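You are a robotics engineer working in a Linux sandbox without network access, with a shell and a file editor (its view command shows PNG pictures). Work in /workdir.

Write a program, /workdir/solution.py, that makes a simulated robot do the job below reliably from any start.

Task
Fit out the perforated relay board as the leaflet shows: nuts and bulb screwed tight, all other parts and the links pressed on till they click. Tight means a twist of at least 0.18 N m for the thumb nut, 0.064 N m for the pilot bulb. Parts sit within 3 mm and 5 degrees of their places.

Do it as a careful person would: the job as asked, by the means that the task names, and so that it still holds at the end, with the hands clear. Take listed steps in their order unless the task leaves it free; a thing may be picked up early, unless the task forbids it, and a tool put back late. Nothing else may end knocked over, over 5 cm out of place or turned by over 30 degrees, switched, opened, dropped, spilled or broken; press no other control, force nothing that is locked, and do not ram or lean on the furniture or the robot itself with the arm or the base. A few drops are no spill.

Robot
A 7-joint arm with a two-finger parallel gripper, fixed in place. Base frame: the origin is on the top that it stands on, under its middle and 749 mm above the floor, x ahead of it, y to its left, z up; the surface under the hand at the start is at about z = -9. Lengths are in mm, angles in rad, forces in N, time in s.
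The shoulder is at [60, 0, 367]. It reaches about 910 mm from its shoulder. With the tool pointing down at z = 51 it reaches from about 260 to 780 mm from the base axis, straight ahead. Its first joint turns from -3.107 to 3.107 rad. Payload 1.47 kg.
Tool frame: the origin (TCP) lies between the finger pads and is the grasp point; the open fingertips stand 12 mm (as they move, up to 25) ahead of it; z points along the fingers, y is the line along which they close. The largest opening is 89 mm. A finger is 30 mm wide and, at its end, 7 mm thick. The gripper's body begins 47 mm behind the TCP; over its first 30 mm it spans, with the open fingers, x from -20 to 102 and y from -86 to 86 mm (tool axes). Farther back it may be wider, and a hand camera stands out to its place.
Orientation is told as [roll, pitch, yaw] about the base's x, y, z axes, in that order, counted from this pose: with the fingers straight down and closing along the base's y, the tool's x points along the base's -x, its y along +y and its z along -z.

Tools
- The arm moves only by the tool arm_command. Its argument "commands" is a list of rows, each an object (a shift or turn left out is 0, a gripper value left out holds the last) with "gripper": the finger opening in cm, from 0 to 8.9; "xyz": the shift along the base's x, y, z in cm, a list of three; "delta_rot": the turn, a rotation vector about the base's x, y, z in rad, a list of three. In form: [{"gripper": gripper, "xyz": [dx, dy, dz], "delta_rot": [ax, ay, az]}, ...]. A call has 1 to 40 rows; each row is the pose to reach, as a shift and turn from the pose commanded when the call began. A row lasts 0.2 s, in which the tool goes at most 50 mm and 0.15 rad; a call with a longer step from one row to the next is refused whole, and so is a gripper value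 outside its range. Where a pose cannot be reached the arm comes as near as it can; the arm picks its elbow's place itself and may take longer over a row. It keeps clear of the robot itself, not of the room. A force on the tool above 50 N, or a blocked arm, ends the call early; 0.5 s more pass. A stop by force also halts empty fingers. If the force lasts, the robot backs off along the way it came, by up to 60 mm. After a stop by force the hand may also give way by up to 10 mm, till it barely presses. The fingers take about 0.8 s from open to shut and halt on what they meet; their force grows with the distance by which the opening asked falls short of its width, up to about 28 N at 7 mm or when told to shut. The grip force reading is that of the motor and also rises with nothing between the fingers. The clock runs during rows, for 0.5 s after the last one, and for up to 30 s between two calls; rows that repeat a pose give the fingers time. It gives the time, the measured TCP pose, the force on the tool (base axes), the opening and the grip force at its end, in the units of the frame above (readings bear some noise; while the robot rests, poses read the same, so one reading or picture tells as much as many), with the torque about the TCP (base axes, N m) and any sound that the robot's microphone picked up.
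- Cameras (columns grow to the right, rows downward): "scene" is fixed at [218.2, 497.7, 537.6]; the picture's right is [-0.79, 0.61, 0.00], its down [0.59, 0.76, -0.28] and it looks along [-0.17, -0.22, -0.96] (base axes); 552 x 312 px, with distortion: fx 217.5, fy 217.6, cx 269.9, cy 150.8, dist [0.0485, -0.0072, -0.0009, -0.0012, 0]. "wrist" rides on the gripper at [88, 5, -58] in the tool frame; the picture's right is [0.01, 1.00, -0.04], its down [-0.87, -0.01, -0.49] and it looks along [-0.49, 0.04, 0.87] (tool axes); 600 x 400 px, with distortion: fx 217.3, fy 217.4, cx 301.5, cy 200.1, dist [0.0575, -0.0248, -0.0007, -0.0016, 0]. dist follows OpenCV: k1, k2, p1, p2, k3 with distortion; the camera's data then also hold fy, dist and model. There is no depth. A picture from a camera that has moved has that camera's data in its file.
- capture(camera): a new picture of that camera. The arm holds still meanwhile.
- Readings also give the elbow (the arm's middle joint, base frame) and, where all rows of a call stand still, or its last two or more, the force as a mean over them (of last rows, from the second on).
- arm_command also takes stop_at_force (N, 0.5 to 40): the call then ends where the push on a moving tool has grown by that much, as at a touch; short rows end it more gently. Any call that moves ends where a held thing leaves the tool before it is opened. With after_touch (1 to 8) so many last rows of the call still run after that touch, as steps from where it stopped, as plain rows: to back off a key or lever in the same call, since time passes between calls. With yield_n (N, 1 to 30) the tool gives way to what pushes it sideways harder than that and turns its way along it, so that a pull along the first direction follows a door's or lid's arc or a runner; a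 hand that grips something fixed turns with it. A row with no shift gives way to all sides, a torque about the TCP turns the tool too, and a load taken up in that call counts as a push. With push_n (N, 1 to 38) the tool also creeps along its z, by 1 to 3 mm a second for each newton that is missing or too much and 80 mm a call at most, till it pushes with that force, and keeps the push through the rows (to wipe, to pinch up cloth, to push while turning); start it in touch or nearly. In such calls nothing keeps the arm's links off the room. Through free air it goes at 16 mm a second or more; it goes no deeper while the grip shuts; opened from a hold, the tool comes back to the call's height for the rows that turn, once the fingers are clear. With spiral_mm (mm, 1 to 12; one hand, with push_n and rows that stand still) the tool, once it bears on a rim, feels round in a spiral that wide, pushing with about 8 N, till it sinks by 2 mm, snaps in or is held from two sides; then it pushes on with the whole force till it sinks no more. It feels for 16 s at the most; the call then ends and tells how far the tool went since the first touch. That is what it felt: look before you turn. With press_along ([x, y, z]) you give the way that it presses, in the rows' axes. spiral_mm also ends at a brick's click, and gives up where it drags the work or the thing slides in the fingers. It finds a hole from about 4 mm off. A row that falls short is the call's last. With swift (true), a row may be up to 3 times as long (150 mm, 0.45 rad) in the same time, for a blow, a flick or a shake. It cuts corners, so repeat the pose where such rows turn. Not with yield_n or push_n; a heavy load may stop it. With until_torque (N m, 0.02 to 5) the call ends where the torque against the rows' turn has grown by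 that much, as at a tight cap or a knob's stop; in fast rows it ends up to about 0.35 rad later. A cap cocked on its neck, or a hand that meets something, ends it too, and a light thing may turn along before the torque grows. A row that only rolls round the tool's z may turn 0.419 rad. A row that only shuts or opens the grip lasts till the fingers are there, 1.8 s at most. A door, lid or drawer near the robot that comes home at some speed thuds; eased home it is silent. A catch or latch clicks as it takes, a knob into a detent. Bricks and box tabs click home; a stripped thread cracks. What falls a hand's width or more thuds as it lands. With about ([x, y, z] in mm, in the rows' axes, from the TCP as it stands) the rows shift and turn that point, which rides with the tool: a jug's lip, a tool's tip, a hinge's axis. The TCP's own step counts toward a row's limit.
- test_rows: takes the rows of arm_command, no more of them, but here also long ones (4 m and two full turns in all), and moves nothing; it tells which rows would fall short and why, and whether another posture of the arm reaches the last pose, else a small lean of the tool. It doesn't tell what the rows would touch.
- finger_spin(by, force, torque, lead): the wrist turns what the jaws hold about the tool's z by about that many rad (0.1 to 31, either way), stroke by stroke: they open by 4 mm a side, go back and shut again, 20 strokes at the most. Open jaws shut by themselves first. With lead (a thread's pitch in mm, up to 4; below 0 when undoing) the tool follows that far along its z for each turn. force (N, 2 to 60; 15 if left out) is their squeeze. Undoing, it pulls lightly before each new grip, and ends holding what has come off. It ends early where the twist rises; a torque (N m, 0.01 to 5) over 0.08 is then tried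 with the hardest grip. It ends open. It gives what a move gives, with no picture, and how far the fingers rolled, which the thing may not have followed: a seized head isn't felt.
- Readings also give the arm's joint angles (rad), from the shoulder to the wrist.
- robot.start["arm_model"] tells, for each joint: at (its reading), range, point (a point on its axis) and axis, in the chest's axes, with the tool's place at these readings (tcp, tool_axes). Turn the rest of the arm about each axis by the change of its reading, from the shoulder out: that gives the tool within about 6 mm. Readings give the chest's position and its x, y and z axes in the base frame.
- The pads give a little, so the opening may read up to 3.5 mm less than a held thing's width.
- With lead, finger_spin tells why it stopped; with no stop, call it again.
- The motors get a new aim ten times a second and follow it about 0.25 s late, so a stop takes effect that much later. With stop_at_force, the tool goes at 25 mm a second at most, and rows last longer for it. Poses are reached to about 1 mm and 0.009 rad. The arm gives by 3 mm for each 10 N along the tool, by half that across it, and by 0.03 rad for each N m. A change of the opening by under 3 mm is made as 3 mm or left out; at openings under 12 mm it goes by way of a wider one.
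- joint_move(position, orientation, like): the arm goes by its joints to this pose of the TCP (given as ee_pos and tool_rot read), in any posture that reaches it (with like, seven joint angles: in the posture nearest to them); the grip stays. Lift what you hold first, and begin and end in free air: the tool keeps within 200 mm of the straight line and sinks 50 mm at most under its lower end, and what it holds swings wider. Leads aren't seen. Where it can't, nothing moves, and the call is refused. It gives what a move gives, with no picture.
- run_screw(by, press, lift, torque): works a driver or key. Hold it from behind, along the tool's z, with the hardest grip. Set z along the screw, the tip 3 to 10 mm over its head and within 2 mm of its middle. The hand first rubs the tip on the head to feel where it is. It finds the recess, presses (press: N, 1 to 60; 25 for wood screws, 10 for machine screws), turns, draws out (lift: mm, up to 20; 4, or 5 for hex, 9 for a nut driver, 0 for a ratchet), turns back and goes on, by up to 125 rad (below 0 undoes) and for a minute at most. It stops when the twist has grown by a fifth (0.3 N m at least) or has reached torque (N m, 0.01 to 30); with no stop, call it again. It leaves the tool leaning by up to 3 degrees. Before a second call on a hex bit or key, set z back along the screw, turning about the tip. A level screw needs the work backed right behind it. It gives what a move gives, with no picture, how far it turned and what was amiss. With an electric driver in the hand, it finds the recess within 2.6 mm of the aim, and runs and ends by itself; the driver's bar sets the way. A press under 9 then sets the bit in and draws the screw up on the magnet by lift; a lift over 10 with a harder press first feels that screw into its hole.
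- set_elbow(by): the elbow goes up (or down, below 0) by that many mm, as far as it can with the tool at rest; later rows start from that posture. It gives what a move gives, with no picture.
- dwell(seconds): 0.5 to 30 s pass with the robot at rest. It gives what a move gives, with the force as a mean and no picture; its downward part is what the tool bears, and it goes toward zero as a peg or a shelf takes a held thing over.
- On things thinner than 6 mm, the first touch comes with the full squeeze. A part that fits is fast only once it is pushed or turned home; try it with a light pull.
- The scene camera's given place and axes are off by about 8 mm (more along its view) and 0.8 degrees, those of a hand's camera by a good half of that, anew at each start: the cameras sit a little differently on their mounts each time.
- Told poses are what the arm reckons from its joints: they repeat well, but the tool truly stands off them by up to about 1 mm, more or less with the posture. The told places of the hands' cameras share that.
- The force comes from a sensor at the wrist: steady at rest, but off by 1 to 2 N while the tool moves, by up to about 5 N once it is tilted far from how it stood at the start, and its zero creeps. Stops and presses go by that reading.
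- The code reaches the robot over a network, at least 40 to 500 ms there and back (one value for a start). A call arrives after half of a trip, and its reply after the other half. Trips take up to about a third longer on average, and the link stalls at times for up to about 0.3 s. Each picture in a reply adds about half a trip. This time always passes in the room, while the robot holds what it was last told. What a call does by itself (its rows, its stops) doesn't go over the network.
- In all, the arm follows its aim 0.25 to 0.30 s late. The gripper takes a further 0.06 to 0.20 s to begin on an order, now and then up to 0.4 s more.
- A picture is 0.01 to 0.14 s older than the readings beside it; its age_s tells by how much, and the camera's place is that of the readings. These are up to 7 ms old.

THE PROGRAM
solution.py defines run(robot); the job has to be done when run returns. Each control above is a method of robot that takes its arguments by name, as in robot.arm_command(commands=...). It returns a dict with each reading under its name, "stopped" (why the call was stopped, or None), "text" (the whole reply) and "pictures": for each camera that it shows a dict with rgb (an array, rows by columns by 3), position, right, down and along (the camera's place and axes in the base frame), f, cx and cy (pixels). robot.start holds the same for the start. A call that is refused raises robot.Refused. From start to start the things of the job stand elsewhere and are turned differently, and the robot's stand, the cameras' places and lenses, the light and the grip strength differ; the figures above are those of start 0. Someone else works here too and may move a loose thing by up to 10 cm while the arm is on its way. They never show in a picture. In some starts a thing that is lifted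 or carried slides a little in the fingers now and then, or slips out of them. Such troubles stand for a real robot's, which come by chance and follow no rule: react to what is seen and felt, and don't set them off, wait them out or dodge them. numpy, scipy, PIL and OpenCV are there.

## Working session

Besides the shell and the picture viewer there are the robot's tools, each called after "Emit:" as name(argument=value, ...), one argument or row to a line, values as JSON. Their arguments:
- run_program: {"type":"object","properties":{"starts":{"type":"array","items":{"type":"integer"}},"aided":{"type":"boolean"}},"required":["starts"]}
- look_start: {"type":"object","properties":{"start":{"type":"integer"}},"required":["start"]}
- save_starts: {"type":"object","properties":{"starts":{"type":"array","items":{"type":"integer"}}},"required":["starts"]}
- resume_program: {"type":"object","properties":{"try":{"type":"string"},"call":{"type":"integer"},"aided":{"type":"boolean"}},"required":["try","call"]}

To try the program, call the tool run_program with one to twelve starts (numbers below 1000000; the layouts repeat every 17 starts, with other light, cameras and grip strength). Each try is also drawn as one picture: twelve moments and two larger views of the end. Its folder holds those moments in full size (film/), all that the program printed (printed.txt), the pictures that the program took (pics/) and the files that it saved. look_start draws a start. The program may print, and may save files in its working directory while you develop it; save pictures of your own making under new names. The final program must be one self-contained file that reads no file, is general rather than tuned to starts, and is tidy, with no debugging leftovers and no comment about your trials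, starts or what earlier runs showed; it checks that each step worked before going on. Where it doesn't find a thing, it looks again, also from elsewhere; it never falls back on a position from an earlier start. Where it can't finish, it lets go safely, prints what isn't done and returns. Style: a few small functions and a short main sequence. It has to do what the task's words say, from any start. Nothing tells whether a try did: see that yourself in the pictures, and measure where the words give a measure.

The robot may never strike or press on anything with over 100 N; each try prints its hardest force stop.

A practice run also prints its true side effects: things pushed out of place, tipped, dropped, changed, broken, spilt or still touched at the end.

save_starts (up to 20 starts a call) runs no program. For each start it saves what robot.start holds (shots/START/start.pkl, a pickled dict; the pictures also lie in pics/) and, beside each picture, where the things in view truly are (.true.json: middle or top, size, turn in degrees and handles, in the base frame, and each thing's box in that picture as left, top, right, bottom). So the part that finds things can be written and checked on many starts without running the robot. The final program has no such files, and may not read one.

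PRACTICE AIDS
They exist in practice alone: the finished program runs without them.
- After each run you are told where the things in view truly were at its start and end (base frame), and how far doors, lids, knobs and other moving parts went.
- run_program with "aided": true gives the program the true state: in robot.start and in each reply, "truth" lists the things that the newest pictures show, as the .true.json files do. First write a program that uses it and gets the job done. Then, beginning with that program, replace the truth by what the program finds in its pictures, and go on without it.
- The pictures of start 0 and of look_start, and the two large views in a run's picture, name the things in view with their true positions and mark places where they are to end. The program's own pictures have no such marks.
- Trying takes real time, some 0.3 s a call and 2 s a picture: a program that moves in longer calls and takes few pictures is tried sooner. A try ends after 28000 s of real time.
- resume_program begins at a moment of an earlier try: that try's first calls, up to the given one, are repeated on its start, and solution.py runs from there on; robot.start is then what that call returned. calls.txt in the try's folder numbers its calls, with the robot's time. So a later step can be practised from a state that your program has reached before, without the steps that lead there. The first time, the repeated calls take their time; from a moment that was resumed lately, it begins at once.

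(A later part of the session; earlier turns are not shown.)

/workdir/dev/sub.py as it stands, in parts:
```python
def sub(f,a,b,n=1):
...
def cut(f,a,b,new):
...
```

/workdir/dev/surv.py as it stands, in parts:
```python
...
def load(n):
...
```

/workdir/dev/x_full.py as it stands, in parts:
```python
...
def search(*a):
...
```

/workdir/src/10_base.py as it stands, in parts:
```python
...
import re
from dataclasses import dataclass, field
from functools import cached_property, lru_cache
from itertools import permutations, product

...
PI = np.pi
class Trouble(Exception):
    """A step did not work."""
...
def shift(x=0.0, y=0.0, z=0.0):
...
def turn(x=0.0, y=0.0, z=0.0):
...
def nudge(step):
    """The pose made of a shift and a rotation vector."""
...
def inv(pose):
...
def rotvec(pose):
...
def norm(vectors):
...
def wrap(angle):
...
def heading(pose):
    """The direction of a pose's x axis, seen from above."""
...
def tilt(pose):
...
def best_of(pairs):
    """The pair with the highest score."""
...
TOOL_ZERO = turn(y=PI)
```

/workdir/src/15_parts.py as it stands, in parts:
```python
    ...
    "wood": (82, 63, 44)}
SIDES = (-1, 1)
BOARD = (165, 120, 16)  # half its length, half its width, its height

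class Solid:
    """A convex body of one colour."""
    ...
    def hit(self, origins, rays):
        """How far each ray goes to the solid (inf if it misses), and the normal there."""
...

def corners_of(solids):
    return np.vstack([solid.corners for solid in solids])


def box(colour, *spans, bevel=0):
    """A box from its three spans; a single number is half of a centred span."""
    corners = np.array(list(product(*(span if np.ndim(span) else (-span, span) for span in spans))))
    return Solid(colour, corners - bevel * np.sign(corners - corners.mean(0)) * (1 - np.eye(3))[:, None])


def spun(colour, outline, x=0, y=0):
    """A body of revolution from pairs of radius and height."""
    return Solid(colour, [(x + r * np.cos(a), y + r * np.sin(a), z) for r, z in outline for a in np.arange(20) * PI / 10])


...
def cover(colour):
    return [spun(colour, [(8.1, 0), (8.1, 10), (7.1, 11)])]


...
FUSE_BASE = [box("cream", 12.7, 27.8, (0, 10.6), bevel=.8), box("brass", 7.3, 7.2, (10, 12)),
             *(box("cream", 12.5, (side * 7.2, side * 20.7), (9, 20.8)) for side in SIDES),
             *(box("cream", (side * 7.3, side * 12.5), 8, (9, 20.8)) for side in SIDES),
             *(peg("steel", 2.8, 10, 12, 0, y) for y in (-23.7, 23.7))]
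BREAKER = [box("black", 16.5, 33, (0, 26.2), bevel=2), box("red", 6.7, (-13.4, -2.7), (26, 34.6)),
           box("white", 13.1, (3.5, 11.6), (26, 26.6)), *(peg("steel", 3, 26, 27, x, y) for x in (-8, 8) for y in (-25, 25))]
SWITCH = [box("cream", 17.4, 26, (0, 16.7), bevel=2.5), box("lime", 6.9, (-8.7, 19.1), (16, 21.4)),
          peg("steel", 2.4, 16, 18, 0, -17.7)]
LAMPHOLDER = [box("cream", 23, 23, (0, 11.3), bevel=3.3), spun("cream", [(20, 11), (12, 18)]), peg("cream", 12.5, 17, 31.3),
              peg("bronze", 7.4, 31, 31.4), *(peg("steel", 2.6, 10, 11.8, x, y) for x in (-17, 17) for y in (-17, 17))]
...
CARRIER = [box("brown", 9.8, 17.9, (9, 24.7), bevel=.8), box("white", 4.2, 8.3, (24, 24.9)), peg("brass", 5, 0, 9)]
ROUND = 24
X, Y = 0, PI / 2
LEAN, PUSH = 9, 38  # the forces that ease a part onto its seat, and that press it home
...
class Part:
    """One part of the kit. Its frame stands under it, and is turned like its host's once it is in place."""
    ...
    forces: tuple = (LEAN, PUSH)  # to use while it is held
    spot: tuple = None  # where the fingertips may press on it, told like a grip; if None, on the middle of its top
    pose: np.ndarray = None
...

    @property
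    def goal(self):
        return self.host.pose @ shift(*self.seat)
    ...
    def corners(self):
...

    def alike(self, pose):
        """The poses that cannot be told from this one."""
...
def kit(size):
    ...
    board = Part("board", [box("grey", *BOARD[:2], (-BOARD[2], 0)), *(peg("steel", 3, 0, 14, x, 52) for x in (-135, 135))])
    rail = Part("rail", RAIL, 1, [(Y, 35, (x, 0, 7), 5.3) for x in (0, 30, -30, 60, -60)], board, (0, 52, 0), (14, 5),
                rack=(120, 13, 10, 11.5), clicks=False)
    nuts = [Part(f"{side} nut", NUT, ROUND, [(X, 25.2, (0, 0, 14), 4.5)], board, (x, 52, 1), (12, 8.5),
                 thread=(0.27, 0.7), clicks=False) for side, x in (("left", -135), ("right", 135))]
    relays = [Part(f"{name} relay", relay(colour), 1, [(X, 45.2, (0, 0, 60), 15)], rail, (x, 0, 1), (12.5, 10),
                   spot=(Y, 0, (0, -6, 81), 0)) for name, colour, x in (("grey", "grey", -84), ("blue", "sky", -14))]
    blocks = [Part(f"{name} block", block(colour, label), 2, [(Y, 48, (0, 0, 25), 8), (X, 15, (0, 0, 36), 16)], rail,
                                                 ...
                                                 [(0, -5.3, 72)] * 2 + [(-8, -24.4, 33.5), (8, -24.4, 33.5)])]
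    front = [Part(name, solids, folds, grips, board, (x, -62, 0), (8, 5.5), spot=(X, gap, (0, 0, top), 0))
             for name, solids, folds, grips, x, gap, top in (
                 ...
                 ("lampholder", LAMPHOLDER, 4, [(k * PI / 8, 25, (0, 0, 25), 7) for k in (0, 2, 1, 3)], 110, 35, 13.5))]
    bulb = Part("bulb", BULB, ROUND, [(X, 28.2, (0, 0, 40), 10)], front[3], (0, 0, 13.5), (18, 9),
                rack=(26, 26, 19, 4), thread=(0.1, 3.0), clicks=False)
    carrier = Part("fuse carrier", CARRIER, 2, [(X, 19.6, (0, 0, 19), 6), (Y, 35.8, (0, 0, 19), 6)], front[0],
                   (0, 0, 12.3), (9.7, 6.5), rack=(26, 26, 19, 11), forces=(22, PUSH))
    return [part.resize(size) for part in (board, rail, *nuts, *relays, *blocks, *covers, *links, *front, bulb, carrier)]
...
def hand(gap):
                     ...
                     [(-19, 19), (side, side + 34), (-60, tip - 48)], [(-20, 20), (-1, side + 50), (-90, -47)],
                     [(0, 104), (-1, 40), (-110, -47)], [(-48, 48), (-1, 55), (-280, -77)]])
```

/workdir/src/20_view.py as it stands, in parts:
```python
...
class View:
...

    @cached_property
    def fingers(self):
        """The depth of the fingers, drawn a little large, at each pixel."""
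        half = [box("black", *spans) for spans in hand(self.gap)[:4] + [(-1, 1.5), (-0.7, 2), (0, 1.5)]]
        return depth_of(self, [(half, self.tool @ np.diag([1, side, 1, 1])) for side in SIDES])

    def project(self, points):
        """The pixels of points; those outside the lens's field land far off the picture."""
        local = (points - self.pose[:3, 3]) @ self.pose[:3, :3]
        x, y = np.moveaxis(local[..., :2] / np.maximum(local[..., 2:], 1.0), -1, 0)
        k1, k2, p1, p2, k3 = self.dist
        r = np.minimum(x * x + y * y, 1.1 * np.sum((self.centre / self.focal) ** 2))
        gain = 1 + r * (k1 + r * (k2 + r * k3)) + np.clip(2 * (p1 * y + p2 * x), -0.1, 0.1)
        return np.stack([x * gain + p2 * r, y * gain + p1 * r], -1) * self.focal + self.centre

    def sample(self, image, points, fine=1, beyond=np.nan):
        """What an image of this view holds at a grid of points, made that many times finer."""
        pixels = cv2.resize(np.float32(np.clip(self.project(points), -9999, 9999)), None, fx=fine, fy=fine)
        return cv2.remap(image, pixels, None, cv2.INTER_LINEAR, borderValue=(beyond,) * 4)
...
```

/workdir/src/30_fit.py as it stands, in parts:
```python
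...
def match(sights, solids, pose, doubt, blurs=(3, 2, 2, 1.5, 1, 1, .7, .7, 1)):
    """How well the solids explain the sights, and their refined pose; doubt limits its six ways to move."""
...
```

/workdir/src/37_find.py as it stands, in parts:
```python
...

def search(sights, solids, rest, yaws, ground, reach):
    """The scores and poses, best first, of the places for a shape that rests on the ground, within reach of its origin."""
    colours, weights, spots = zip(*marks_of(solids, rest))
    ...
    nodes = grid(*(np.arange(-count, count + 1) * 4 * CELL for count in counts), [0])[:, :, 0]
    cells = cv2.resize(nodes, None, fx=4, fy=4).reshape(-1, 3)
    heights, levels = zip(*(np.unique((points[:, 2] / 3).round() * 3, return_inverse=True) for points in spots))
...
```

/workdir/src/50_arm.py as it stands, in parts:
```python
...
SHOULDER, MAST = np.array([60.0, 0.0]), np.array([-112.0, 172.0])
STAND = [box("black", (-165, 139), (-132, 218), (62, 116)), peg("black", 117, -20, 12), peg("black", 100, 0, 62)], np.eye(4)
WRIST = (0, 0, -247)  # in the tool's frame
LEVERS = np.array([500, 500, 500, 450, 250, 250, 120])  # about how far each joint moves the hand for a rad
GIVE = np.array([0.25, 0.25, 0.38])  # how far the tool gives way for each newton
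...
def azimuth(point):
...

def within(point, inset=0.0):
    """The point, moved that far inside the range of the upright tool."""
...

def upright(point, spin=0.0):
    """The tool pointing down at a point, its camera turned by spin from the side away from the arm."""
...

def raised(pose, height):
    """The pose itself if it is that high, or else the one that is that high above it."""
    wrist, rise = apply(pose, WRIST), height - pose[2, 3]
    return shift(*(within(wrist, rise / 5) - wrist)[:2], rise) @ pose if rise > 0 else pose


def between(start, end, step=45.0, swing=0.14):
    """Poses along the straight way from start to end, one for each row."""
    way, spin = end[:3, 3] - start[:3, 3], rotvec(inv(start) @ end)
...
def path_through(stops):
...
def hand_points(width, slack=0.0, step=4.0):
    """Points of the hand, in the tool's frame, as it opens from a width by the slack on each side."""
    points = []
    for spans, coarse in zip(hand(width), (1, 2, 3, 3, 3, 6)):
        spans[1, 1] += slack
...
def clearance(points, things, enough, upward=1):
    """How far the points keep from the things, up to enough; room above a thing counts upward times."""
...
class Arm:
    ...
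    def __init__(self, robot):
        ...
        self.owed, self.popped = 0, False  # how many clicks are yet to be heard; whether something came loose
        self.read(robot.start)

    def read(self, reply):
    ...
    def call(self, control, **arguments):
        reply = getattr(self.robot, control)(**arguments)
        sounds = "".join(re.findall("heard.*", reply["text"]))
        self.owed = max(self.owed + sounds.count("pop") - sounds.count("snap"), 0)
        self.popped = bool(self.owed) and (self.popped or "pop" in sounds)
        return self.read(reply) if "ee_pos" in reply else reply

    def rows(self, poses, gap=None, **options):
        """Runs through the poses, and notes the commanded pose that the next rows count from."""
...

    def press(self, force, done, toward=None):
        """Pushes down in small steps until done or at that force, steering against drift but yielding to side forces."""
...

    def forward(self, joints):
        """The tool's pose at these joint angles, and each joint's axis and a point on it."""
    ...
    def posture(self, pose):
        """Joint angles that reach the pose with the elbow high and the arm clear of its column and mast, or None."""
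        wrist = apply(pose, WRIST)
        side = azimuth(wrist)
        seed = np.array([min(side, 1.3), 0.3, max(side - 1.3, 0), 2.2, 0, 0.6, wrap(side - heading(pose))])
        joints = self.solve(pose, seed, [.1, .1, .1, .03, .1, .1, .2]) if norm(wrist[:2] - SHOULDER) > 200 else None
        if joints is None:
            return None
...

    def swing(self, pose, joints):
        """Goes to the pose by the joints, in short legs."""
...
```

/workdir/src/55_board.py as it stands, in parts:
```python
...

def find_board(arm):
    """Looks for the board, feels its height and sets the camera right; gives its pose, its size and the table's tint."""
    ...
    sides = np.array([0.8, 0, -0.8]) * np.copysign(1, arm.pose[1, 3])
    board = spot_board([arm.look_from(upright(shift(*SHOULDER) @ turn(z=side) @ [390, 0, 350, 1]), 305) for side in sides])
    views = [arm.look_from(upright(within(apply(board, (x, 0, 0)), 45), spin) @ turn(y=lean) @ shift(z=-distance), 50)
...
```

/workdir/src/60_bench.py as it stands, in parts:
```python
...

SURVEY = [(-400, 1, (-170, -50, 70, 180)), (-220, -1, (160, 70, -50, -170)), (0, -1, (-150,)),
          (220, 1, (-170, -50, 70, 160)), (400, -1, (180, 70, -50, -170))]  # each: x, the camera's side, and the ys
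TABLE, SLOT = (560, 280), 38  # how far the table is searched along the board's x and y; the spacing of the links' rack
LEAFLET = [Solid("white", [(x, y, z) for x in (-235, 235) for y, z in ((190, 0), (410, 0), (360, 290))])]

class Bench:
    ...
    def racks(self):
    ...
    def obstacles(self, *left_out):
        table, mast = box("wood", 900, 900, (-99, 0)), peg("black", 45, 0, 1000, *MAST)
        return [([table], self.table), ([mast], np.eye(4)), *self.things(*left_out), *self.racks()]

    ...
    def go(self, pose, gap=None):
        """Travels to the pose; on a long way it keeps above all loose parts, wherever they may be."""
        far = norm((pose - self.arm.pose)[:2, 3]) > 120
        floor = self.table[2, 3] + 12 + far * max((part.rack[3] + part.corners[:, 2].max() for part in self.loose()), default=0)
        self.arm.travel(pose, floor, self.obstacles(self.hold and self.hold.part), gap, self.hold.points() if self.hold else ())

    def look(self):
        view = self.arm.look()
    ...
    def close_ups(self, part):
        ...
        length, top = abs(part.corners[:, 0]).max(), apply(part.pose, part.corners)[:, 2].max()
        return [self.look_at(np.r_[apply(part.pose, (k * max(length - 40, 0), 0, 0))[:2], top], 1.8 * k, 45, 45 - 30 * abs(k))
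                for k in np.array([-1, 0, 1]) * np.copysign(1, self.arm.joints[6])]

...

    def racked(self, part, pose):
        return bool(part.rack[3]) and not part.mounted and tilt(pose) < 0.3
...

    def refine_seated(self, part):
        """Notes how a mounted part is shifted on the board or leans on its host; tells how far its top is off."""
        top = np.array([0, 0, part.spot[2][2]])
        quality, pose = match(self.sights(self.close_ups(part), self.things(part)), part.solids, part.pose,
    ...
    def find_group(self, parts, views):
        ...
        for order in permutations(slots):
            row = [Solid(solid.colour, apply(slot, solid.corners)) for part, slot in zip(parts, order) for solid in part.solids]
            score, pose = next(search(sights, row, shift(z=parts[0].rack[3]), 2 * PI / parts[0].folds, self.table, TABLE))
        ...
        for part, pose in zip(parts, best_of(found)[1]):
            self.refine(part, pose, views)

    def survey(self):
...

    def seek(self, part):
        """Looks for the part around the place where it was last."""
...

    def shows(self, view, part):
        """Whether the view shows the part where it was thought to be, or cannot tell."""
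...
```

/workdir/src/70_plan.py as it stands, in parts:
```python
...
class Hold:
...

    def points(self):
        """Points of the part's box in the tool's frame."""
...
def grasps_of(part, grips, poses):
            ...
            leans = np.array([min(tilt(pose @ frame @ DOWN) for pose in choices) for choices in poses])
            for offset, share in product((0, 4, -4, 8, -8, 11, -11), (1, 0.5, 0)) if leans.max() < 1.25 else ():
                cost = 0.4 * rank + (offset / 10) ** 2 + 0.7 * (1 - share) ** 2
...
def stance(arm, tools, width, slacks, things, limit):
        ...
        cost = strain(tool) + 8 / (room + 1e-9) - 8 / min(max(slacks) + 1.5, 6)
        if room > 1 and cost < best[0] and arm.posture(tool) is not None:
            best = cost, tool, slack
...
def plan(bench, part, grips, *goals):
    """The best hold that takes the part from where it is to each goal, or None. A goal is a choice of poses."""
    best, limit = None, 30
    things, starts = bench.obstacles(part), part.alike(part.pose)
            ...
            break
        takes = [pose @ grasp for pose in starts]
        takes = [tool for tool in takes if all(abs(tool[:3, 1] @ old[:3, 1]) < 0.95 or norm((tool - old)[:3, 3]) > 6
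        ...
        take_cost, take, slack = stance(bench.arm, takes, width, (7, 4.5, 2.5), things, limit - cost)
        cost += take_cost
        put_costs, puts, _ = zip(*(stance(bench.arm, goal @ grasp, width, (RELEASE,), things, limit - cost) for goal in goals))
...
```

```bash
cd /workdir && cat dev/sub.py dev/st.py dev/hook.py dev/x_full.py dev/build.sh dev/brief.sh dev/rg.sh; cat tmp/t12.py; cat dev/mock.py
```

```text
def sub(f,a,b,n=1):
    s=open(f).read(); assert s.count(a)>=1,(f,a); open(f,'w').write(s.replace(a,b) if n==0 else s.replace(a,b,n))
def cut(f,a,b,new):
    "replace from a up to (not including) b; b None = to the end"
    s=open(f).read(); i=s.index(a); j=len(s) if b is None else s.index(b,i+1); open(f,'w').write(s[:i]+new+s[j:])
P,A,B,L,W,F,V,M,D=('src/%s.py'%n for n in '15_parts 50_arm 60_bench 70_plan 80_work 37_find 20_view 30_fit 55_board'.split())
# exec this: bench(run, call) rebuilds a Bench from a saved state
import pickle,os,numpy as np,sys,glob,re,time
exec(open('/workdir/dev/mock.py').read().split("os.makedirs")[0])
exec(''.join(open(f).read() for f in sorted(glob.glob('/workdir/src/*.py'))))
np.set_printoptions(precision=2,suppress=True,linewidth=200)
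def states(run): return [(int(c),n) for n,c in re.findall(r'===== (.*) call (\d+)',open('/workdir/runs/%s/log.txt'%run).read())]
def bench_at(run,call):
    s=pickle.load(open('/workdir/runs/%s/state%04d.pkl'%(run,call),'rb')); arm=Arm(Robot(0)); arm.mount=s['mount']
    b=Bench(arm,s['board'],s['size'],s['tint'])
    for p,d in zip(b.parts,s['parts']): p.__dict__.update(d)
    b.by={p.name:p for p in b.parts}; return b
def view_at(b,run,call):
    d=pickle.load(open('/workdir/runs/%s/v%04d.pkl'%(run,call),'rb')); p=dict(d['picture']); p['rgb']=cv2.imdecode(p['rgb'],-1)
    v=View(p,d['tool'],d['gap'],b.arm.mount); v.truth=d['truth']; v.call=call; read_hues(v,b.board.pose,b.size,b.tint); return v
def calls(run,a,z): return [c for c in sorted(int(f[-8:-4]) for f in glob.glob('/workdir/runs/%s/v*.pkl'%run)) if a<=c<=z]

# ---- dev hooks
import pickle as _pk, time as _tm, os as _os
np.set_printoptions(precision=2, suppress=True, linewidth=220)
_T0 = _tm.time(); TRUTH = {}; _N = [0]
_call = Arm.call
def _note(r):
    for t in r.get("truth") or []:
        n = t["name"]
        if n == "thumb nut":
            old = [k for k in TRUTH if k.startswith(n)]
            near = [k for k in old if norm(np.subtract(TRUTH[k]["centre"], t["centre"])) < 15]
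            n = near[0] if near else n + " %d" % len(old)
        TRUTH[n] = t
_SKIP = ("time_s", "ee_pos", "tool_rot", "wrist_force", "ft_torque", "finger_gap", "finger_force", "joint angles", "elbow", "chest position", "chest axes", "joints allow a turn about the tool's z of")
def _logged(self, control, **a):
    try:
        r = _call(self, control, **a)
    except Exception as e:
        dbg("REFUSED", control, e); raise
    _N[0] += 1
    extra = [l for l in r["text"].split("\n") if l.split(":")[0] not in _SKIP]
    b = " ".join("%s=%s" % (k, v if isinstance(v, (str, bool)) else np.round(v, 2)) if k != "commands" else "n%d %s %s g%s" % (len(v), np.round(np.array(v[-1].get("xyz", 0)) * 10, 1), np.round(v[-1].get("delta_rot", 0), 2), np.round(v[-1].get("gripper", -1), 2)) for k, v in a.items())
    with open("log.txt", "a") as f:
        if "ee_pos" in r:
            print(_N[0], "%.0f" % (_tm.time() - _T0), r["time_s"], control[:7], " ".join(b.split()), "->", *(str(x).replace(",", "") for x in (r["ee_pos"], r["tool_rot"], "F", r["wrist_force"], r["ft_torque"], "g", r["finger_gap"], r["finger_force"], "J", np.round(r["joint angles"], 1).tolist())), "|", r["stopped"] or "", "|", " ; ".join(extra), file=f)
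        else:
            print(_N[0], control, " ; ".join(extra)[:300] if control != "capture" else "", file=f)
    if control == "capture" and a["camera"] == "wrist":
        p = dict(r["pictures"]["wrist"]); p["rgb"] = cv2.imencode(".png", p["rgb"])[1]
        _pk.dump(dict(picture=p, tool=self.pose, gap=self.gap, mount=self.mount, truth=r.get("truth")), open("v%04d.pkl" % _N[0], "wb"))
        _note(r)
    return r
Arm.call = _logged
def dbg(*a):
    with open("log.txt", "a") as f:
        print("   #", *a, file=f)
# ---- dev logging of the full job (truth is only logged, never used)
NM={'rail':'mounting rail','left nut':'thumb nut','right nut':'thumb nut','breaker':'safety breaker','switch':'surface switch','lampholder':'batten lampholder','bulb':'pilot bulb'}
def tn(n): return NM.get(n) or n.replace('relay','overload relay').replace('block','terminal block').replace('link','terminal link').replace('cover','dial cover')
LAST = []; BENCH = []
def f1(a): return "(" + " ".join("%.1f" % x for x in np.ravel(a)) + ")"
def terr(part, pose, frame=None):
    "truth minus pose: shift of the box middle in the frame's axes, yaw, true tilt"
    ts = [t for t in LAST if t["name"] == tn(part.name)]
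    if not ts: return "-"
    c = apply(pose, (part.corners.min(0) + part.corners.max(0)) / 2)
    t = min(ts, key=lambda t: norm(t["centre"] - c)); frame = BENCH[0].board.pose if frame is None else frame
    return f1([*((t["centre"] - c) @ frame[:3, :3]), 0 if part.folds > 9 else np.degrees(wrap((np.radians(t["yaw"]) - heading(pose)) * part.folds) / part.folds), t["tilt"]])
_note0 = _note
def _note(r):
    _note0(r); LAST[:] = r.get("truth") or []
_print = print
def print(*a, **k):
    _print(*a, **k)
    if "file" not in k: dbg("PRINT", *a)
def _wrap(owner, name, before=None, after=None):
    f = owner[name] if isinstance(owner, dict) else getattr(owner, name)
    def g(*a, **k):
        if before: before(*a)
        r = f(*a, **k)
        if after: after(r, *a)
        return r
    owner.__setitem__(name, g) if isinstance(owner, dict) else setattr(owner, name, g)
G_ = globals(); Q_ = {}
def _state(b, part):
    dbg("=====", part.name, "call", _N[0])
    _pk.dump(dict(board=b.board.pose, size=b.size, tint=b.tint, mount=b.arm.mount, parts=[{k: getattr(p, k) for k in ("pose", "rack_pose", "mounted")} for p in b.parts]), open("state%04d.pkl" % _N[0], "wb"))
def _off(part):
    e = inv(part.goal) @ min(part.alike(part.pose), key=lambda p: abs(heading(inv(part.goal) @ p))); return f1([*e[:3, 3], *np.degrees(rotvec(e))])
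_wrap(Bench, "__init__", after=lambda r, b, *a: (BENCH.append(b), dbg("size", b.size, "f", b.arm.robot.start["pictures"].get("wrist", {}).get("f"))))
_search = search
def search(*a):
    for r in _search(*a):
        Q_.update(s=r[0]); yield r
_wrap(G_, "match", after=lambda r, *a: Q_.update(q=r[0], d=norm((r[1] - a[2])[:3, 3])))
_wrap(Bench, "refine", after=lambda r, b, part, *a: dbg("refine", part.name, "s%.2f q%.2f d%.1f" % (Q_.get("s", 0), r, Q_["d"]), "terr", terr(part, part.pose), f1(part.pose[:3, 3])))
_wrap(Bench, "refine_seated", after=lambda r, b, part, *a: dbg("seated", part.name, "q%.2f" % Q_["q"], "off", f1(r), "terr", terr(part, part.pose)))
_wrap(Bench, "shows", after=lambda r, b, v, part: dbg("shows", part.name, r, "q%.2f d%.1f" % (Q_["q"], Q_["d"]), terr(part, part.pose)))
_wrap(G_, "fetch", before=_state); Q_["q"] = 0
_wrap(G_, "plan", after=lambda h, b, part, *a: dbg("plan", part.name, h and "w%.0f lean %.0f %.0f o%.0f s%.1f" % (h.width, np.degrees(tilt(h.take @ DOWN)), np.degrees(tilt(h.puts[0] @ DOWN)), norm(h.grasp[:2, 3]), h.slack)))
_wrap(G_, "slide", after=lambda r, b: dbg("slide %.1f" % r, terr(b.hold.part, b.arm.pose @ inv(b.hold.grasp), b.arm.pose)))
_wrap(G_, "press_on", before=lambda b, p: dbg("PRESS_ON", p.name))
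def _left(what, arm):
    h = BENCH and BENCH[0].hold
    if h: dbg(what, "%.1f" % (arm.pose - h.puts[0])[2, 3], f1(((arm.pose - h.puts[0])[:3, 3] @ BENCH[0].board.pose[:3, :3])[:2]), "o%d" % arm.owed)
    elif BENCH: dbg(what, "o%d" % arm.owed)
def _after_call(r, arm, control):
    Q_["F"] = np.maximum(Q_.get("F", 0), [arm.force[2], norm(arm.force[:2])])
    for w in re.findall("pop|thud|crack|left the tool|passed its limit at \\d+|blocked|out of reach", r["text"])[:1]: dbg("EVENT", w, _N[0])
    if "first touch" in r["text"]: _left("spiral " + ("SANK" if "sank" in r["text"] else "OUT"), arm)
    if control == "finger_spin": dbg("spin %.0f" % r.get("fingers rolled", -1), (r["stopped"] or "")[:14])
_wrap(Arm, "call", after=_after_call)
_wrap(Arm, "lower", after=lambda r, arm, *a: _left("t", arm))
_wrap(Arm, "press", before=lambda *a: Q_.update(F=np.zeros(2)), after=lambda r, arm, *a: Q_["F"][0] > 4 and _left("p%.0f/%.0f" % tuple(Q_["F"]), arm))

def _final(r, robot):
    if not robot.start.get("truth"): return
    b = BENCH[0]; res = {}
    nominal = lambda p: p.pose if p is b.board else nominal(p.host) @ shift(*p.seat)
    for x, y in ((-130, 40), (-90, -70), (90, -70), (130, 50)):
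        b.look_at(apply(b.board.pose, (x, y, 60)), 0, 45, 45)
        for p in b.parts:
            e = terr(p, nominal(p))
            if e != "-" and not ("nut" in p.name and abs(float(e[1:].split()[0])) > 200): res[p.name] = e
    dbg("===== FINAL", *("%s%s" % ("".join(w[:3] for w in p.name.split()), res.get(p.name, "-")) for p in b.parts))
_wrap(G_, "run", after=_final)
cd /workdir && cat src/*.py dev/hook.py dev/x_full.py "$@" > solution.py && python3 -m pyflakes solution.py 2>/dev/null; python3 -c "import solution"
#!/bin/bash
# dev/brief.sh RUN : one paragraph per part
grep '#' /workdir/runs/$1/log.txt | cut -c6- | sed -n '/=====/,$p' | grep -v "^shows .* True\|^REFUSED joint" | sed -E 's/^plan [a-z ]*[a-z] (w[0-9]|None)/\1/; s/^refine ([a-z ]*) s/R \1 s/; s/^seated/S/; s/^===== /@/; s/^(R .* terr (\([^)]*\)|-)) .*/\1/; s/ terr / /; s/ off / /; s/-0\.0/0.0/g; s/\.0([ )])/\1/g' | tr '\n' ';' | tr '@' '\n'; echo
#!/bin/bash
# dev/rg.sh RUN FROM TO : compact raw log of a range of calls
bash /workdir/dev/lg.sh $1 | awk -v a=$2 -v b=$3 '$1 ~ /^[0-9]+$/ {n=$1} n>=a && n<=b' | sed -E 's/;? ?stops so far: [0-9]+, the hardest at [0-9]+ N//; s/ like=\[[^]]*\]//; s/\[ ?-?0\. +-?0\. +-?0\.\] //; s/\| \| *$//; s/orientation=//; s/position=//; s/\(the readings are from after the stop\)//; s/stop_at_force/saf/; s/^([0-9]+) [0-9.]+ /\1 /' | cut -c1-${4:-210}
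# kinematic smoke test of the whole flow with perception stubbed
import pickle,os,numpy as np,sys,time
src=open('dev/mock.py').read().split("os.makedirs")[0]; exec(src)
os.makedirs('/tmp/mock',exist_ok=True); os.chdir('/tmp/mock'); open('log.txt','w')
exec(open('/workdir/solution.py').read())
n=int(sys.argv[1]); r='/workdir/runs/015_start%d/'%n; B,s,M=pickle.load(open(r+'cal.pkl','rb')); T=pickle.load(open(r+'truth.pkl','rb'))
rb=Robot(n%17); ac=rb.arm_command
def cmd(commands,**k):
    q=ac(commands,**k)
    if commands[-1].get('gripper')==0 and W: rb.r['finger_gap']=q['finger_gap']=W[-1].width-1
    q['text']='heard: snap' if k.get('stop_at_force')==4 else ''
    P=shift(*q['ee_pos']); P[:3,:3]=Rotation.from_euler('xyz',q['tool_rot']).as_matrix()@TOOL_ZERO[:3,:3]; j=arm.solve(P,np.array(rb.r['joint angles']))
    if j is not None: rb.r['joint angles']=q['joint angles']=j.tolist()
    return q
JT=[0,0]
def jm(position,orientation,like):
    JT[0]+=1; JT[1]+=abs(np.subtract(like,rb.r['joint angles'])).max()/.9+.8
    rb.r.update({'ee_pos':position,'tool_rot':orientation,'joint angles':like}); return dict(rb.r)
rb.joint_move=jm
rb.arm_command=cmd; rb.finger_spin=lambda **k: dict(rb.r,stopped='twist'); W=[]
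_wrap(G_,'pick',before=lambda b,h: W.append(h))
_tr=Arm.travel
def tr(self,pose,floor,things=(STAND,),gap=None,load=()):
    try: return _tr(self,pose,floor,things,gap,load)
    except Trouble:
        print('from',self.aim[:3,3].round(),self.joints,'to',pose[:3,3].round(),self.posture(pose),floor)
        points=np.vstack([hand_points(self.gap,0,12),*load])
        for h in min(self.aim[2,3],pose[2,3])+np.arange(0,400,30):
            a,e=raised(self.aim,h),raised(pose,h); f,l=self.solve(a,self.joints),self.solve(e,self.posture(pose))
            print(round(h),f,l,*([round(min(apply(t,points)[:,2].min() for t in self.sweep(f,l))),[(i,round(c)) for i,th in enumerate(things) if (c:=min(clearance(apply(t,points),[th],15) for t in self.sweep(f,l)))<15]] if f is not None and l is not None else ()))
        sys.exit()
Arm.travel=tr
arm=Arm(rb); b=Bench(arm,B,s,np.array([0,-.2,-.5])); t0=time.time()
if len(sys.argv)>2: b.survey(); b.measure(b.parts[0]); b.seek(b.parts[3]); b.shows(b.look(),b.parts[3]); print(time.time()-t0)
read_hues=lambda *a:0
[b.look_down(apply(b.table,(x,y,0)),side) for x,side,ys in SURVEY for y in ys]
for p in b.parts:
    k=tn(p.name)+{'left nut':' 0','right nut':' 1'}.get(p.name,''); t=T.get(k) or dict(centre=apply(B,(470,-20,0)),yaw=0); p.pose=shift(*t['centre'][:2],b.table[2,3]+p.rack[3])@turn(z=np.radians(t['yaw']))@shift(y=-7.6*('relay' in k)); p.rack_pose=p.pose if p.rack[3] else None
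Bench.refine_seated=lambda *a:np.zeros(3); Bench.measure=lambda self,p:(self.close_ups(p),True)[1]; Bench.shows=lambda *a:True
for p in b.parts:
    try: fetch(b,p); mount(b); fasten(b,p); p.clicks and press_on(b,p)
    except Trouble as e: print(p.name,e)
print([p.name for p in b.parts if p.clicks and not plan(b,p,[p.spot],p.alike(p.pose))])
print(n,time.time()-t0,_N,JT)
import pickle,sys,os,runpy,json,numpy as np
from scipy.spatial.transform import Rotation as Rot
class Robot:
    class Refused(Exception): pass
    def __init__(s,n):
        s.start=pickle.load(open(f'/workdir/shots/{n}/start.pkl','rb'))
        s.start['truth']=json.load(open(f'/workdir/shots/{n}/pics/000_scene.true.json'))['things']; s.r=dict(s.start)
    def arm_command(s,commands,**k):
        assert 1<=len(commands)<=40
        p=np.zeros(3);w=Rot.identity()
        for c in commands:
            q=np.array(c.get('xyz',[0,0,0]))*10;v=Rot.from_rotvec(c.get('delta_rot',[0,0,0]))
            assert np.linalg.norm(q-p)<=50 and (v*w.inv()).magnitude()<=.42,(q,p); p,w=q,v
            if 'gripper' in c: s.r['finger_gap']=c['gripper']*10
        json.dumps([commands,k])
        s.r['ee_pos']=np.round(s.r['ee_pos']+p,1).tolist(); s.r['tool_rot']=np.round((w*Rot.from_euler('xyz',s.r['tool_rot'])).as_euler('xyz'),3).tolist()
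        return dict(s.r)
    def capture(s,camera): return dict(text='',stopped=None,pictures=s.start['pictures'],truth=s.start['truth'])
    def test_rows(s,**k): return dict(text='every row is in reach',stopped=None)
    def __getattr__(s,n): return lambda **k: (json.dumps(k),dict(s.r))[1]
os.makedirs('/tmp/mock',exist_ok=True); os.chdir('/tmp/mock'); open('log.txt','w')
runpy.run_path('/workdir/solution.py')['run'](Robot(sys.argv[1] if len(sys.argv)>1 else 12)); print('mock ok')
```

```bash
cd /workdir && cp -r src old/src_019 && cat > tmp/e1.py <<'EOF'
exec(open('dev/sub.py').read())
# ---------------- parts
sub(P,'''def corners_of(solids):
    return np.vstack([solid.corners for solid in solids])
''','''def corners_of(solids):
    return np.vstack([solid.corners for solid in solids])


def moved(solids, pose):
    return [Solid(solid.colour, apply(pose, solid.corners)) for solid in solids]


def height_of(things, points):
    """How far these pairs of solids and pose reach up over each of the points."""
    drops = [solid.hit(apply(inv(pose), points + [0, 0, 500]), -pose[2, :3])[0] for solids, pose in things for solid in solids]
    return 500 - np.min([np.full(points.shape[:-1], 500), *drops], 0)
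''')
sub(P,'''    return Solid(colour, [(x + r * np.cos(a), y + r * np.sin(a), z) for r, z in outline for a in np.arange(20) * PI / 10])''',
'''    angles = np.arange(0.5, ROUND) * 2 * PI / ROUND
    return Solid(colour, [(x + r * np.cos(a), y + r * np.sin(a), z) for r, z in outline for a in angles])''')
sub(P,'ROUND = 24\n','')
sub(P,'SIDES = (-1, 1)\n','SIDES, ROUND = (-1, 1), 24\n')
sub(P,'''    return [spun(colour, [(8.1, 0), (8.1, 10), (7.1, 11)])]''',
'''    walls = [apply(turn(z=k * PI / 6), [(r, 0, z) for r in (5.3, 8.3) for z in (0, 8)]) for k in range(13)]
    return [spun(colour, [(8.1, 8), (8.1, 10), (7.1, 11)]), *(Solid(colour, pair) for pair in zip(walls, walls[1:]))]''')
cut(P,'    spot: tuple = None','    @property\n    def goal','''    spots: list = ()  # where the fingertips may press on it, told like grips; if none, on the middle of its top
    needs: "Part" = None  # what has to be fitted before it, if that is not its host
    pose: np.ndarray = None
    rack_pose: np.ndarray = None
    strayed: bool = False  # whether it may lie otherwise than it was laid out
    mounted: bool = False
    done: bool = False

    def resize(self, size):
        spots = self.spots or [(X, 0, (0, 0, self.corners[:, 2].max()), 0)]
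        self.spots, self.grips = ([(axis, *(np.multiply(length, size) for length in lengths)) for axis, *lengths in grips]
                                  for grips in (spots, self.grips))
        self.solids = moved(self.solids, size * np.eye(4))
        self.seat, self.entry, self.rack = (np.multiply(lengths, size) for lengths in (self.seat, self.entry, self.rack))
        return self

''')
sub(P,'''    def alike(self, pose):''','''    @cached_property
    def middle(self):
        volumes = [ConvexHull(solid.corners).volume for solid in self.solids]
        return np.average([solid.corners.mean(0) for solid in self.solids], 0, volumes)

    @cached_property
    def rests(self):
        """The poses in which it can lie on a level top, with its middle over that top's origin; the most upright first."""
        planes, rests = ConvexHull(self.corners).equations, []
        heights = -planes @ [*self.middle, 1]
        for height, up in sorted(zip(heights, -planes[:, :3]), key=lambda face: face[0]):
            steady = height < 3.3 * heights.min() and max(planes @ [*self.middle - height * up, 1]) < 0.01
            if steady and all(pose[2, :3] @ up < 0.9 for rest in rests for pose in self.alike(rest)):
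                tumble = turn(y=-np.arctan2(norm(up[:2]), up[2])) @ turn(z=-np.arctan2(up[1], up[0]))
                rests.append(shift(z=height) @ tumble @ shift(*-self.middle))
        return sorted(rests, key=tilt)

    def alike(self, pose):''')
sub(P,'[(Y, 35, (x, 0, 7), 5.3)','[(Y, 35, (x, 0, 5), 3.3)')
sub(P,'thread=(0.27, 0.7), clicks=False)','thread=(0.27, 0.7), clicks=False, needs=rail)')
sub(P,'''[(X, 45.2, (0, 0, 60), 15)], rail, (x, 0, 1), (12.5, 10),
                   spot=(Y, 0, (0, -6, 81), 0)) for name, colour, x in (("grey", "grey", -84), ("blue", "sky", -14))]''',
'''[(X, 45.2, (0, 0, 60), 15), (Y, 61.8, (0, 0, 30), 10)], rail,
                   (x, 0, 1), (12.5, 10), spots=[(Y, 0, (0, -6, 81), 0), (Y, 0, (6, 27, 82.7), 0)])
              for name, colour, x in (("grey", "grey", -84), ("blue", "sky", -14))]''')
cut(P,'    front = [Part(','    bulb = Part','''    neck = [(k * PI / 8, 25, (0, 0, 25), 7) for k in (0, 2, 1, 3)]
    front = [Part(name, solids, folds, grips, board, (x, -62, 0), (8, 5.5), spots=[(*way, (0, 0, z), 0) for *way, z in spots])
             for name, solids, folds, grips, x, *spots in (
                 ("fuse base", FUSE_BASE, 2, [(X, 25.4, (0, 0, 15), 10), (Y, 55.6, (0, 0, 6), 4)], -118, (X, 0, 20.8), (Y, 46, 12)),
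                 ("breaker", BREAKER, 1, [(X, 33, (0, 0, 19), 12), (Y, 66, (0, 0, 19), 12)], -46, (X, 20, 26.6)),
                 ("switch", SWITCH, 1, [(X, 34.8, (0, 0, 10), 7), (Y, 52, (0, 0, 10), 7)], 30, (X, 20, 16.7)),
                 ("lampholder", LAMPHOLDER, 4, [*neck, (X, 46, (0, 0, 6), 3)], 110, (PI / 4, 43, 11.5), (X, 35, 13.5)))]
''')
sub(P,'(9.7, 6.5)','(9.7, 7.5)')
sub(P,'''[(0, 104), (-1, 40), (-110, -47)], [(-48, 48), (-1, 55), (-280, -77)]])''',
'''[(0, 108), (-1, 34), (-110, -47)], *([(-x, x), (-1, 80 - x), (-280, -78)] for x in (24, 40, 56))])''')

# ---------------- arm
sub(A,'''WRIST = (0''','''STAND_ROOM = [box("black", (-165, 142), (-134, 220), (-30, 112))], np.eye(4)  # what the hand keeps out of
WRIST = (0''')
cut(A,'def within(','def upright(','''def inner_limit(height):
    """How near to the shoulder's axis the upright tool moves freely at that height."""
    return 220 + 0.7 * np.clip(height - 130, 0, 200)


def within(point, inset=0.0):
    """The point, moved that far inside the range of the upright tool."""
    radius = np.clip(norm(point[:2] - SHOULDER), max(inner_limit(0) + inset, inner_limit(point[2])), 745 - inset)
    side = min(azimuth(point), 1.8 - inset / radius)
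    return np.r_[SHOULDER + radius * np.array([np.cos(side), np.sin(side)]), point[2]]


def under_wrist(pose):
    """Where the TCP would be if the tool hung straight down from the wrist."""
    return apply(pose, WRIST) + WRIST


''')
cut(A,'def raised(','def between(','''def raised(pose, height):
    """The pose itself if it is that high and not too near to the shoulder, or else one above it that is."""
    point = under_wrist(pose)
    rise = max(height - pose[2, 3], inner_limit(point[2]) - 2 - norm(point[:2] - SHOULDER))
    return shift(*within(point + [0, 0, rise], rise / 5) - point) @ pose if rise > 0 else pose


''')
sub(A,'(1, 2, 3, 3, 3, 6)','(1, 2, 3, 3, 3, 7, 7, 7)')
sub(A,'''        self.read(robot.start)''','''        self.misses = []  # poses at which something went wrong
        self.read(robot.start)''')
sub(A,'''        reply = getattr(self.robot, control)(**arguments)
''','''        try:
            reply = getattr(self.robot, control)(**arguments)
        except self.robot.Refused as refusal:
            raise Trouble(refusal) from refusal
''')
cut(A,'    def press(','    def forward(','''    def press(self, force, done):
        """Pushes down in small steps, steering against drift but yielding to side forces; tells whether that force did it."""
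        line = self.aim
        for _ in range(16):
            if done() or self.force[2] > force - 1.5:
                break
            drift = np.clip((line - self.pose)[:2, 3] + GIVE[:2] * self.force[:2], -1.5, 1.5)
            aim = nudge(np.r_[0.8 * drift, -min(GIVE[2] * (force - self.force[2]), 2), 0.7 * rotvec(line @ inv(self.pose))])
            self.move(shift(*self.aim[:3, 3]) @ aim @ shift(*-self.aim[:3, 3]) @ self.aim, step=0.45, rest=0)
        result = done()
        if norm(self.force) > 3:
            self.move(shift(*(self.pose - line)[:3, 3] - 0.1 * GIVE * self.force) @ line, step=2.5)
            self.ease()
        return result

    def ease(self):
        """Gives way until the tool is all but free of load."""
        for _ in range(4):
            if norm(self.force - [0, 0, 2]) > 3:
                self.move(shift(*np.clip(0.8 * GIVE * (self.force - [0, 0, 2]), -2, 2)) @ self.aim, step=2)
                self.aim = self.pose

''')
cut(A,'        wrist = apply(pose, WRIST)\n        side','        if joints is None','''        point = under_wrist(pose)
        side, outside = azimuth(point), norm(point[:2] - SHOULDER) > inner_limit(point[2]) - 2
        seed = np.array([min(side, 1.3), 0.3, max(side - 1.3, 0), 2.2, 0, 0.6, wrap(side - heading(pose))])
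        joints = self.solve(pose, seed, [.1, .1, .1, .03, .1, .1, .2]) if outside else None
''')
cut(A,'    def swing(','    def look(self)','''    def swing(self, pose, joints, leg):
        """Goes to the pose by the joints, in legs of about that length."""
        for left in range(1 + int(norm((joints - self.joints) * LEVERS) / leg), 0, -1):
            stop = self.joints + (joints - self.joints) / left
            tool = self.forward(stop)[0] if left > 1 else pose
            angles = Rotation.from_matrix((tool @ TOOL_ZERO)[:3, :3]).as_euler("xyz")
            try:
                self.call("joint_move", position=tool[:3, 3].tolist(), orientation=angles.tolist(), like=stop.tolist())
                self.aim = self.pose if self.reply["stopped"] else tool
            except Trouble:
                self.rows(path_through([self.aim, *self.sweep(self.joints, stop)[1:-1], tool]) + [tool])
            self.check_at(tool)

    def check_at(self, pose):
        """Makes sure that the tool is at the pose. If the arm is cramped, it stretches out to be free for the next try."""
        stopped = self.reply["stopped"]
        if "left the tool" in (stopped or ""):
            raise Trouble("it has slipped out of the fingers")
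        if stopped or norm((pose - self.pose)[:3, 3]) > 15:
            self.misses.append(pose)
            point = under_wrist(self.pose)
            if not stopped:
                self.move(shift(*within(point + [0, 0, 20], 130) - point) @ self.pose, step=5, stop_at_force=5)
            raise Trouble(f"the arm did not get there ({stopped or 'out of reach'})")

    def travel(self, pose, floor, things=(STAND_ROOM,), gap=None, load=()):
        """Goes up until the hand and its load will clear the floor's height and the things, across, and down to the pose."""
        points = np.vstack([hand_points(self.gap, 0, 12), *load])
        for height in min(self.aim[2, 3], pose[2, 3]) + np.arange(0, 400, 12):
            start, end = raised(self.aim, height), raised(pose, height)
            first, last = self.solve(start, self.joints), self.posture(end)
            if first is not None and last is not None and all(
                    swept[:, 2].min() > floor and clearance(swept, things, 15) >= 15
                    for swept in (apply(tool, points) for tool in self.sweep(first, last))):
                break
        else:
            self.misses.append(pose)
            raise Trouble("there is no free way")
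        if start is not self.aim:
            self.move(start, rest=0)
            self.check_at(start)
        self.swing(end, last, 100 if len(load) else 700)
        if end is not pose or gap is not None and abs(gap - self.gap) > 1:
            self.move(pose, gap)
            self.check_at(pose)

''')

# ---------------- plan
sub(L,'(0, 4, -4, 8, -8, 11, -11)','(0, 4, -4, 8, -8, 11, -11, 13, -13)')
sub(L,'''    def points(self):''','''    def overlap(self, tool):
        """How far the tool must rise from this pose to have the fingers above the part."""
        return apply(tool, self.points())[:, 2].max() - apply(tool, hand_points(self.width))[:, 2].min()

    def points(self):''')
sub(L,'''        if room > 1 and''','''        cost += sum(3 * np.exp(-norm(np.r_[(tool - miss)[:2, 3] / 30, rotvec(tool @ inv(miss)) / 0.4]) ** 2) for miss in arm.misses)
        if room > 1 and''')
cut(L,'        takes = [pose @ grasp','        cost += take_cost','''        if clearance(hand_points(width + 4) - [0, 0, 4], [(part.solids, inv(grasp))], 1.5) < 1.5:
            continue
        take_cost, take, slack = stance(bench.arm, starts @ grasp, width, (7, 4.5, 2.5), things, limit - cost)
''')
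sub(L,'None, 30','None, 40')

# ---------------- find
sub(F,'''ground, reach):
    """The scores and poses, best first, of the places for a shape that rests on the ground, within reach of its origin."""''',
'''ground, reach, bases=()):
    """The scores and poses, best first, of the places for a shape that rests on the ground or on one of the bases."""''')
sub(F,'''    cells = cv2.resize''','''    nodes[..., 2] = height_of(bases, apply(ground, nodes))
    cells = cv2.resize''')

# ---------------- board
sub(D,'def find_board(arm):','def find_board(arm, reach):')
sub(D,'[390, 0, 350, 1]','[reach, 0, 350, 1]')

# ---------------- bench
sub(B,'''([mast], np.eye(4)), *self''','''([mast], np.eye(4)), STAND_ROOM, *self''')
cut(B,'        far = norm(','        self.arm.travel','''        far = norm((pose - self.arm.pose)[:2, 3]) > 120
        tallest = max((part.corners[:, 2].max() for part in self.loose() if not part.rack[3]), default=0)
        floor = self.table[2, 3] + 12 + far * tallest
''')
sub(B,'''apply(part.pose, (k * max(length - 40, 0), 0, 0))[:2], top], 1.8 * k, 45, 45 - 30 * abs(k))
                for k in np.array([-1, 0, 1]) * np.copysign(1, self.arm.joints[6])]''',
'''apply(part.pose, part.middle + [k * max(length - 40, 0), 0, 0])[:2], top],
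                             1.8 * k, 45, 45 - 30 * abs(k)) for k in np.array([-1, 0, 1]) * np.copysign(1, self.arm.joints[6])]''')
cut(B,'    def racked(','    def refine_seated(','''    def refine(self, part, pose, views, *doubts):
        """How well a loose part fits the views, and its pose. Each doubt but the first counts only if it fits clearly better."""
        views = sorted(views, key=lambda view: norm((view.pose - pose)[:2, 3]))[:5]
        sights, best = self.sights(views, self.things(part) + self.racks()), (-np.inf, pose)
        for doubt in doubts:
            middle = shift(*apply(pose, part.middle))
            quality, fitted = match(sights, moved(part.solids, inv(middle) @ pose), middle, doubt)
            pose = fitted @ inv(middle) @ pose
            best = (quality, pose) if quality > best[0] + 0.05 else best
        return best

    def settle(self, part, pose, views):
        """Notes the pose of a part that stands as it was laid out; tells how well it fits the views."""
        quality, part.pose = self.refine(part, pose, views, RACKED if part.rack[3] else FLAT)
        part.rack_pose = part.pose if part.rack[3] else None
        return quality

''')
sub(B,'part.spot[2][2]','part.spots[0][2][2]')
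sub(B,'''LEAFLET = [''','''FLAT, RACKED, ASKEW = ((4, 4, rise, lean, lean, .15) for rise, lean in ((.3, .002), (1, .03), (4, .2)))  # doubts of a pose
LEAFLET = [''')
sub(B,'''[Solid(solid.colour, apply(slot, solid.corners)) for part, slot in zip(parts, order) for solid in part.solids]''','''[solid for part, slot in zip(parts, order) for solid in moved(part.solids, slot)]''')
sub(B,'''            self.refine(part, pose, views)
''','''            self.settle(part, pose, views)
''')
cut(B,'    def seek(','    def shows(','''    def ground_under(self, part):
        return shift(*apply(part.pose, part.middle)[:2], self.table[2, 3])

    def confirm(self, part):
        """Looks closely at a part; tells whether it still stands as it was laid out."""
        views, score, pose = self.close_ups(part), 1, part.pose
        if not part.rack[3]:
            score, pose = next(search(self.sights(views, self.things(part, self.board)), part.solids, part.rests[0], 2 * PI,
                                      self.ground_under(part), (16, 16)))
        return score > 0.3 and self.settle(part, pose, views) > 0.3

    def guesses(self, part, views, ground, reach, count):
        """Scores and poses, best first, for a part that has strayed: that many for each way in which it can lie."""
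        bases = [base for base in (self.board, self.parts[0], part.host) if base is not part]
        sights, tops = self.sights(views, self.things(part, *bases)), [(base.solids, base.pose) for base in bases] + self.racks()
        found = [islice(search(sights, part.solids, rest, 2 * PI, ground, reach, tops), count) for rest in part.rests]
        return sorted(chain(*found), key=lambda guess: -guess[0])

    def examine(self, part):
        """Looks closely at where a strayed part may be; gives the quality and the pose of the best fit."""
        views = self.close_ups(part)
        poses = [pose for _, pose in self.guesses(part, views, self.ground_under(part), (25, 25), 1)]
        poses += [pose for pose in (part.pose, part.rack_pose, part.goal @ shift(z=3))
                  if pose is not None and norm((pose - part.pose)[:2, 3]) < 40]
        fits = [self.refine(part, pose, views, FLAT, ASKEW) for pose in poses]
        return best_of((quality + 0.03 * (tilt(pose) < 0.3), pose) for quality, pose in fits)

    def seek(self, part, views, ground, reach):
        """Examines the likeliest places that the views show, and the part's last one; tells whether it is found."""
        places, fits, last = [], [], part.pose
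        for _, pose in self.guesses(part, views, ground, reach, 3):
            if all(norm(apply(pose, part.middle) - apply(place, part.middle)) > 25 for place in places):
                places.append(pose)
        for part.pose in (*places[:3], last):
            fits.append(self.examine(part))
            if fits[-1][0] > 0.45:
                break
        _, part.pose = best_of([(0.28, last), *fits])
        return part.pose is not last

    def locate(self, part):
        """Measures the part, looking for it first nearby and then everywhere if it has strayed; tells whether it is found."""
        ground = self.ground_under(part)
        part.strayed = part.strayed or not self.confirm(part)
        if not part.strayed:
            return True
        views = [self.look_down(apply(ground @ turn(z=k * PI / 2), (70, 0, 0)), (-1) ** k) for k in range(4)]
        return self.seek(part, views, ground, (170, 170)) or self.seek(part, self.overview(), self.table, TABLE)

''')
sub(B,'(0, -1, (-150,))','(0, -1, (-150, -30, 100))')
sub('src/10_base.py','import permutations, product','import chain, islice, permutations, product')
sub('src/10_base.py','dataclass, field','dataclass')
EOF
python3 tmp/e1.py && grep -h "left the tool" runs/019_start*/log.txt | cut -c1-20,200-420 | head -5
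```

```text
88 835 157.8 joint_mg 0.0 20.4 J [-0.5 0.0 -0.0 2.7 -0.0 0.4 0.6] | the held thing left the tool; the commanded pose is now the measured one | heard: thud ; stopped: the held thing left the tool; the commanded pose is now the measured one
   # PRINT rail: the
463 1479 787.2 joint0.0] g 0.0 21.9 J [-1.2 0.2 -0.0 2.5 0.0 0.5 -0.1] | the held thing left the tool; the commanded pose is now the measured one | heard: thud ; stopped: the held thing left the tool; the commanded pose is now the measured o
   # PRINT left nut:
464 1479 787.5 arm_c: the held thing left the tool; the commanded pose is now the measured one | mean force: [-0.17, 0.34, -0.39] ; stopped in row 1: the held thing left the tool; the commanded pose is now the measured one
```

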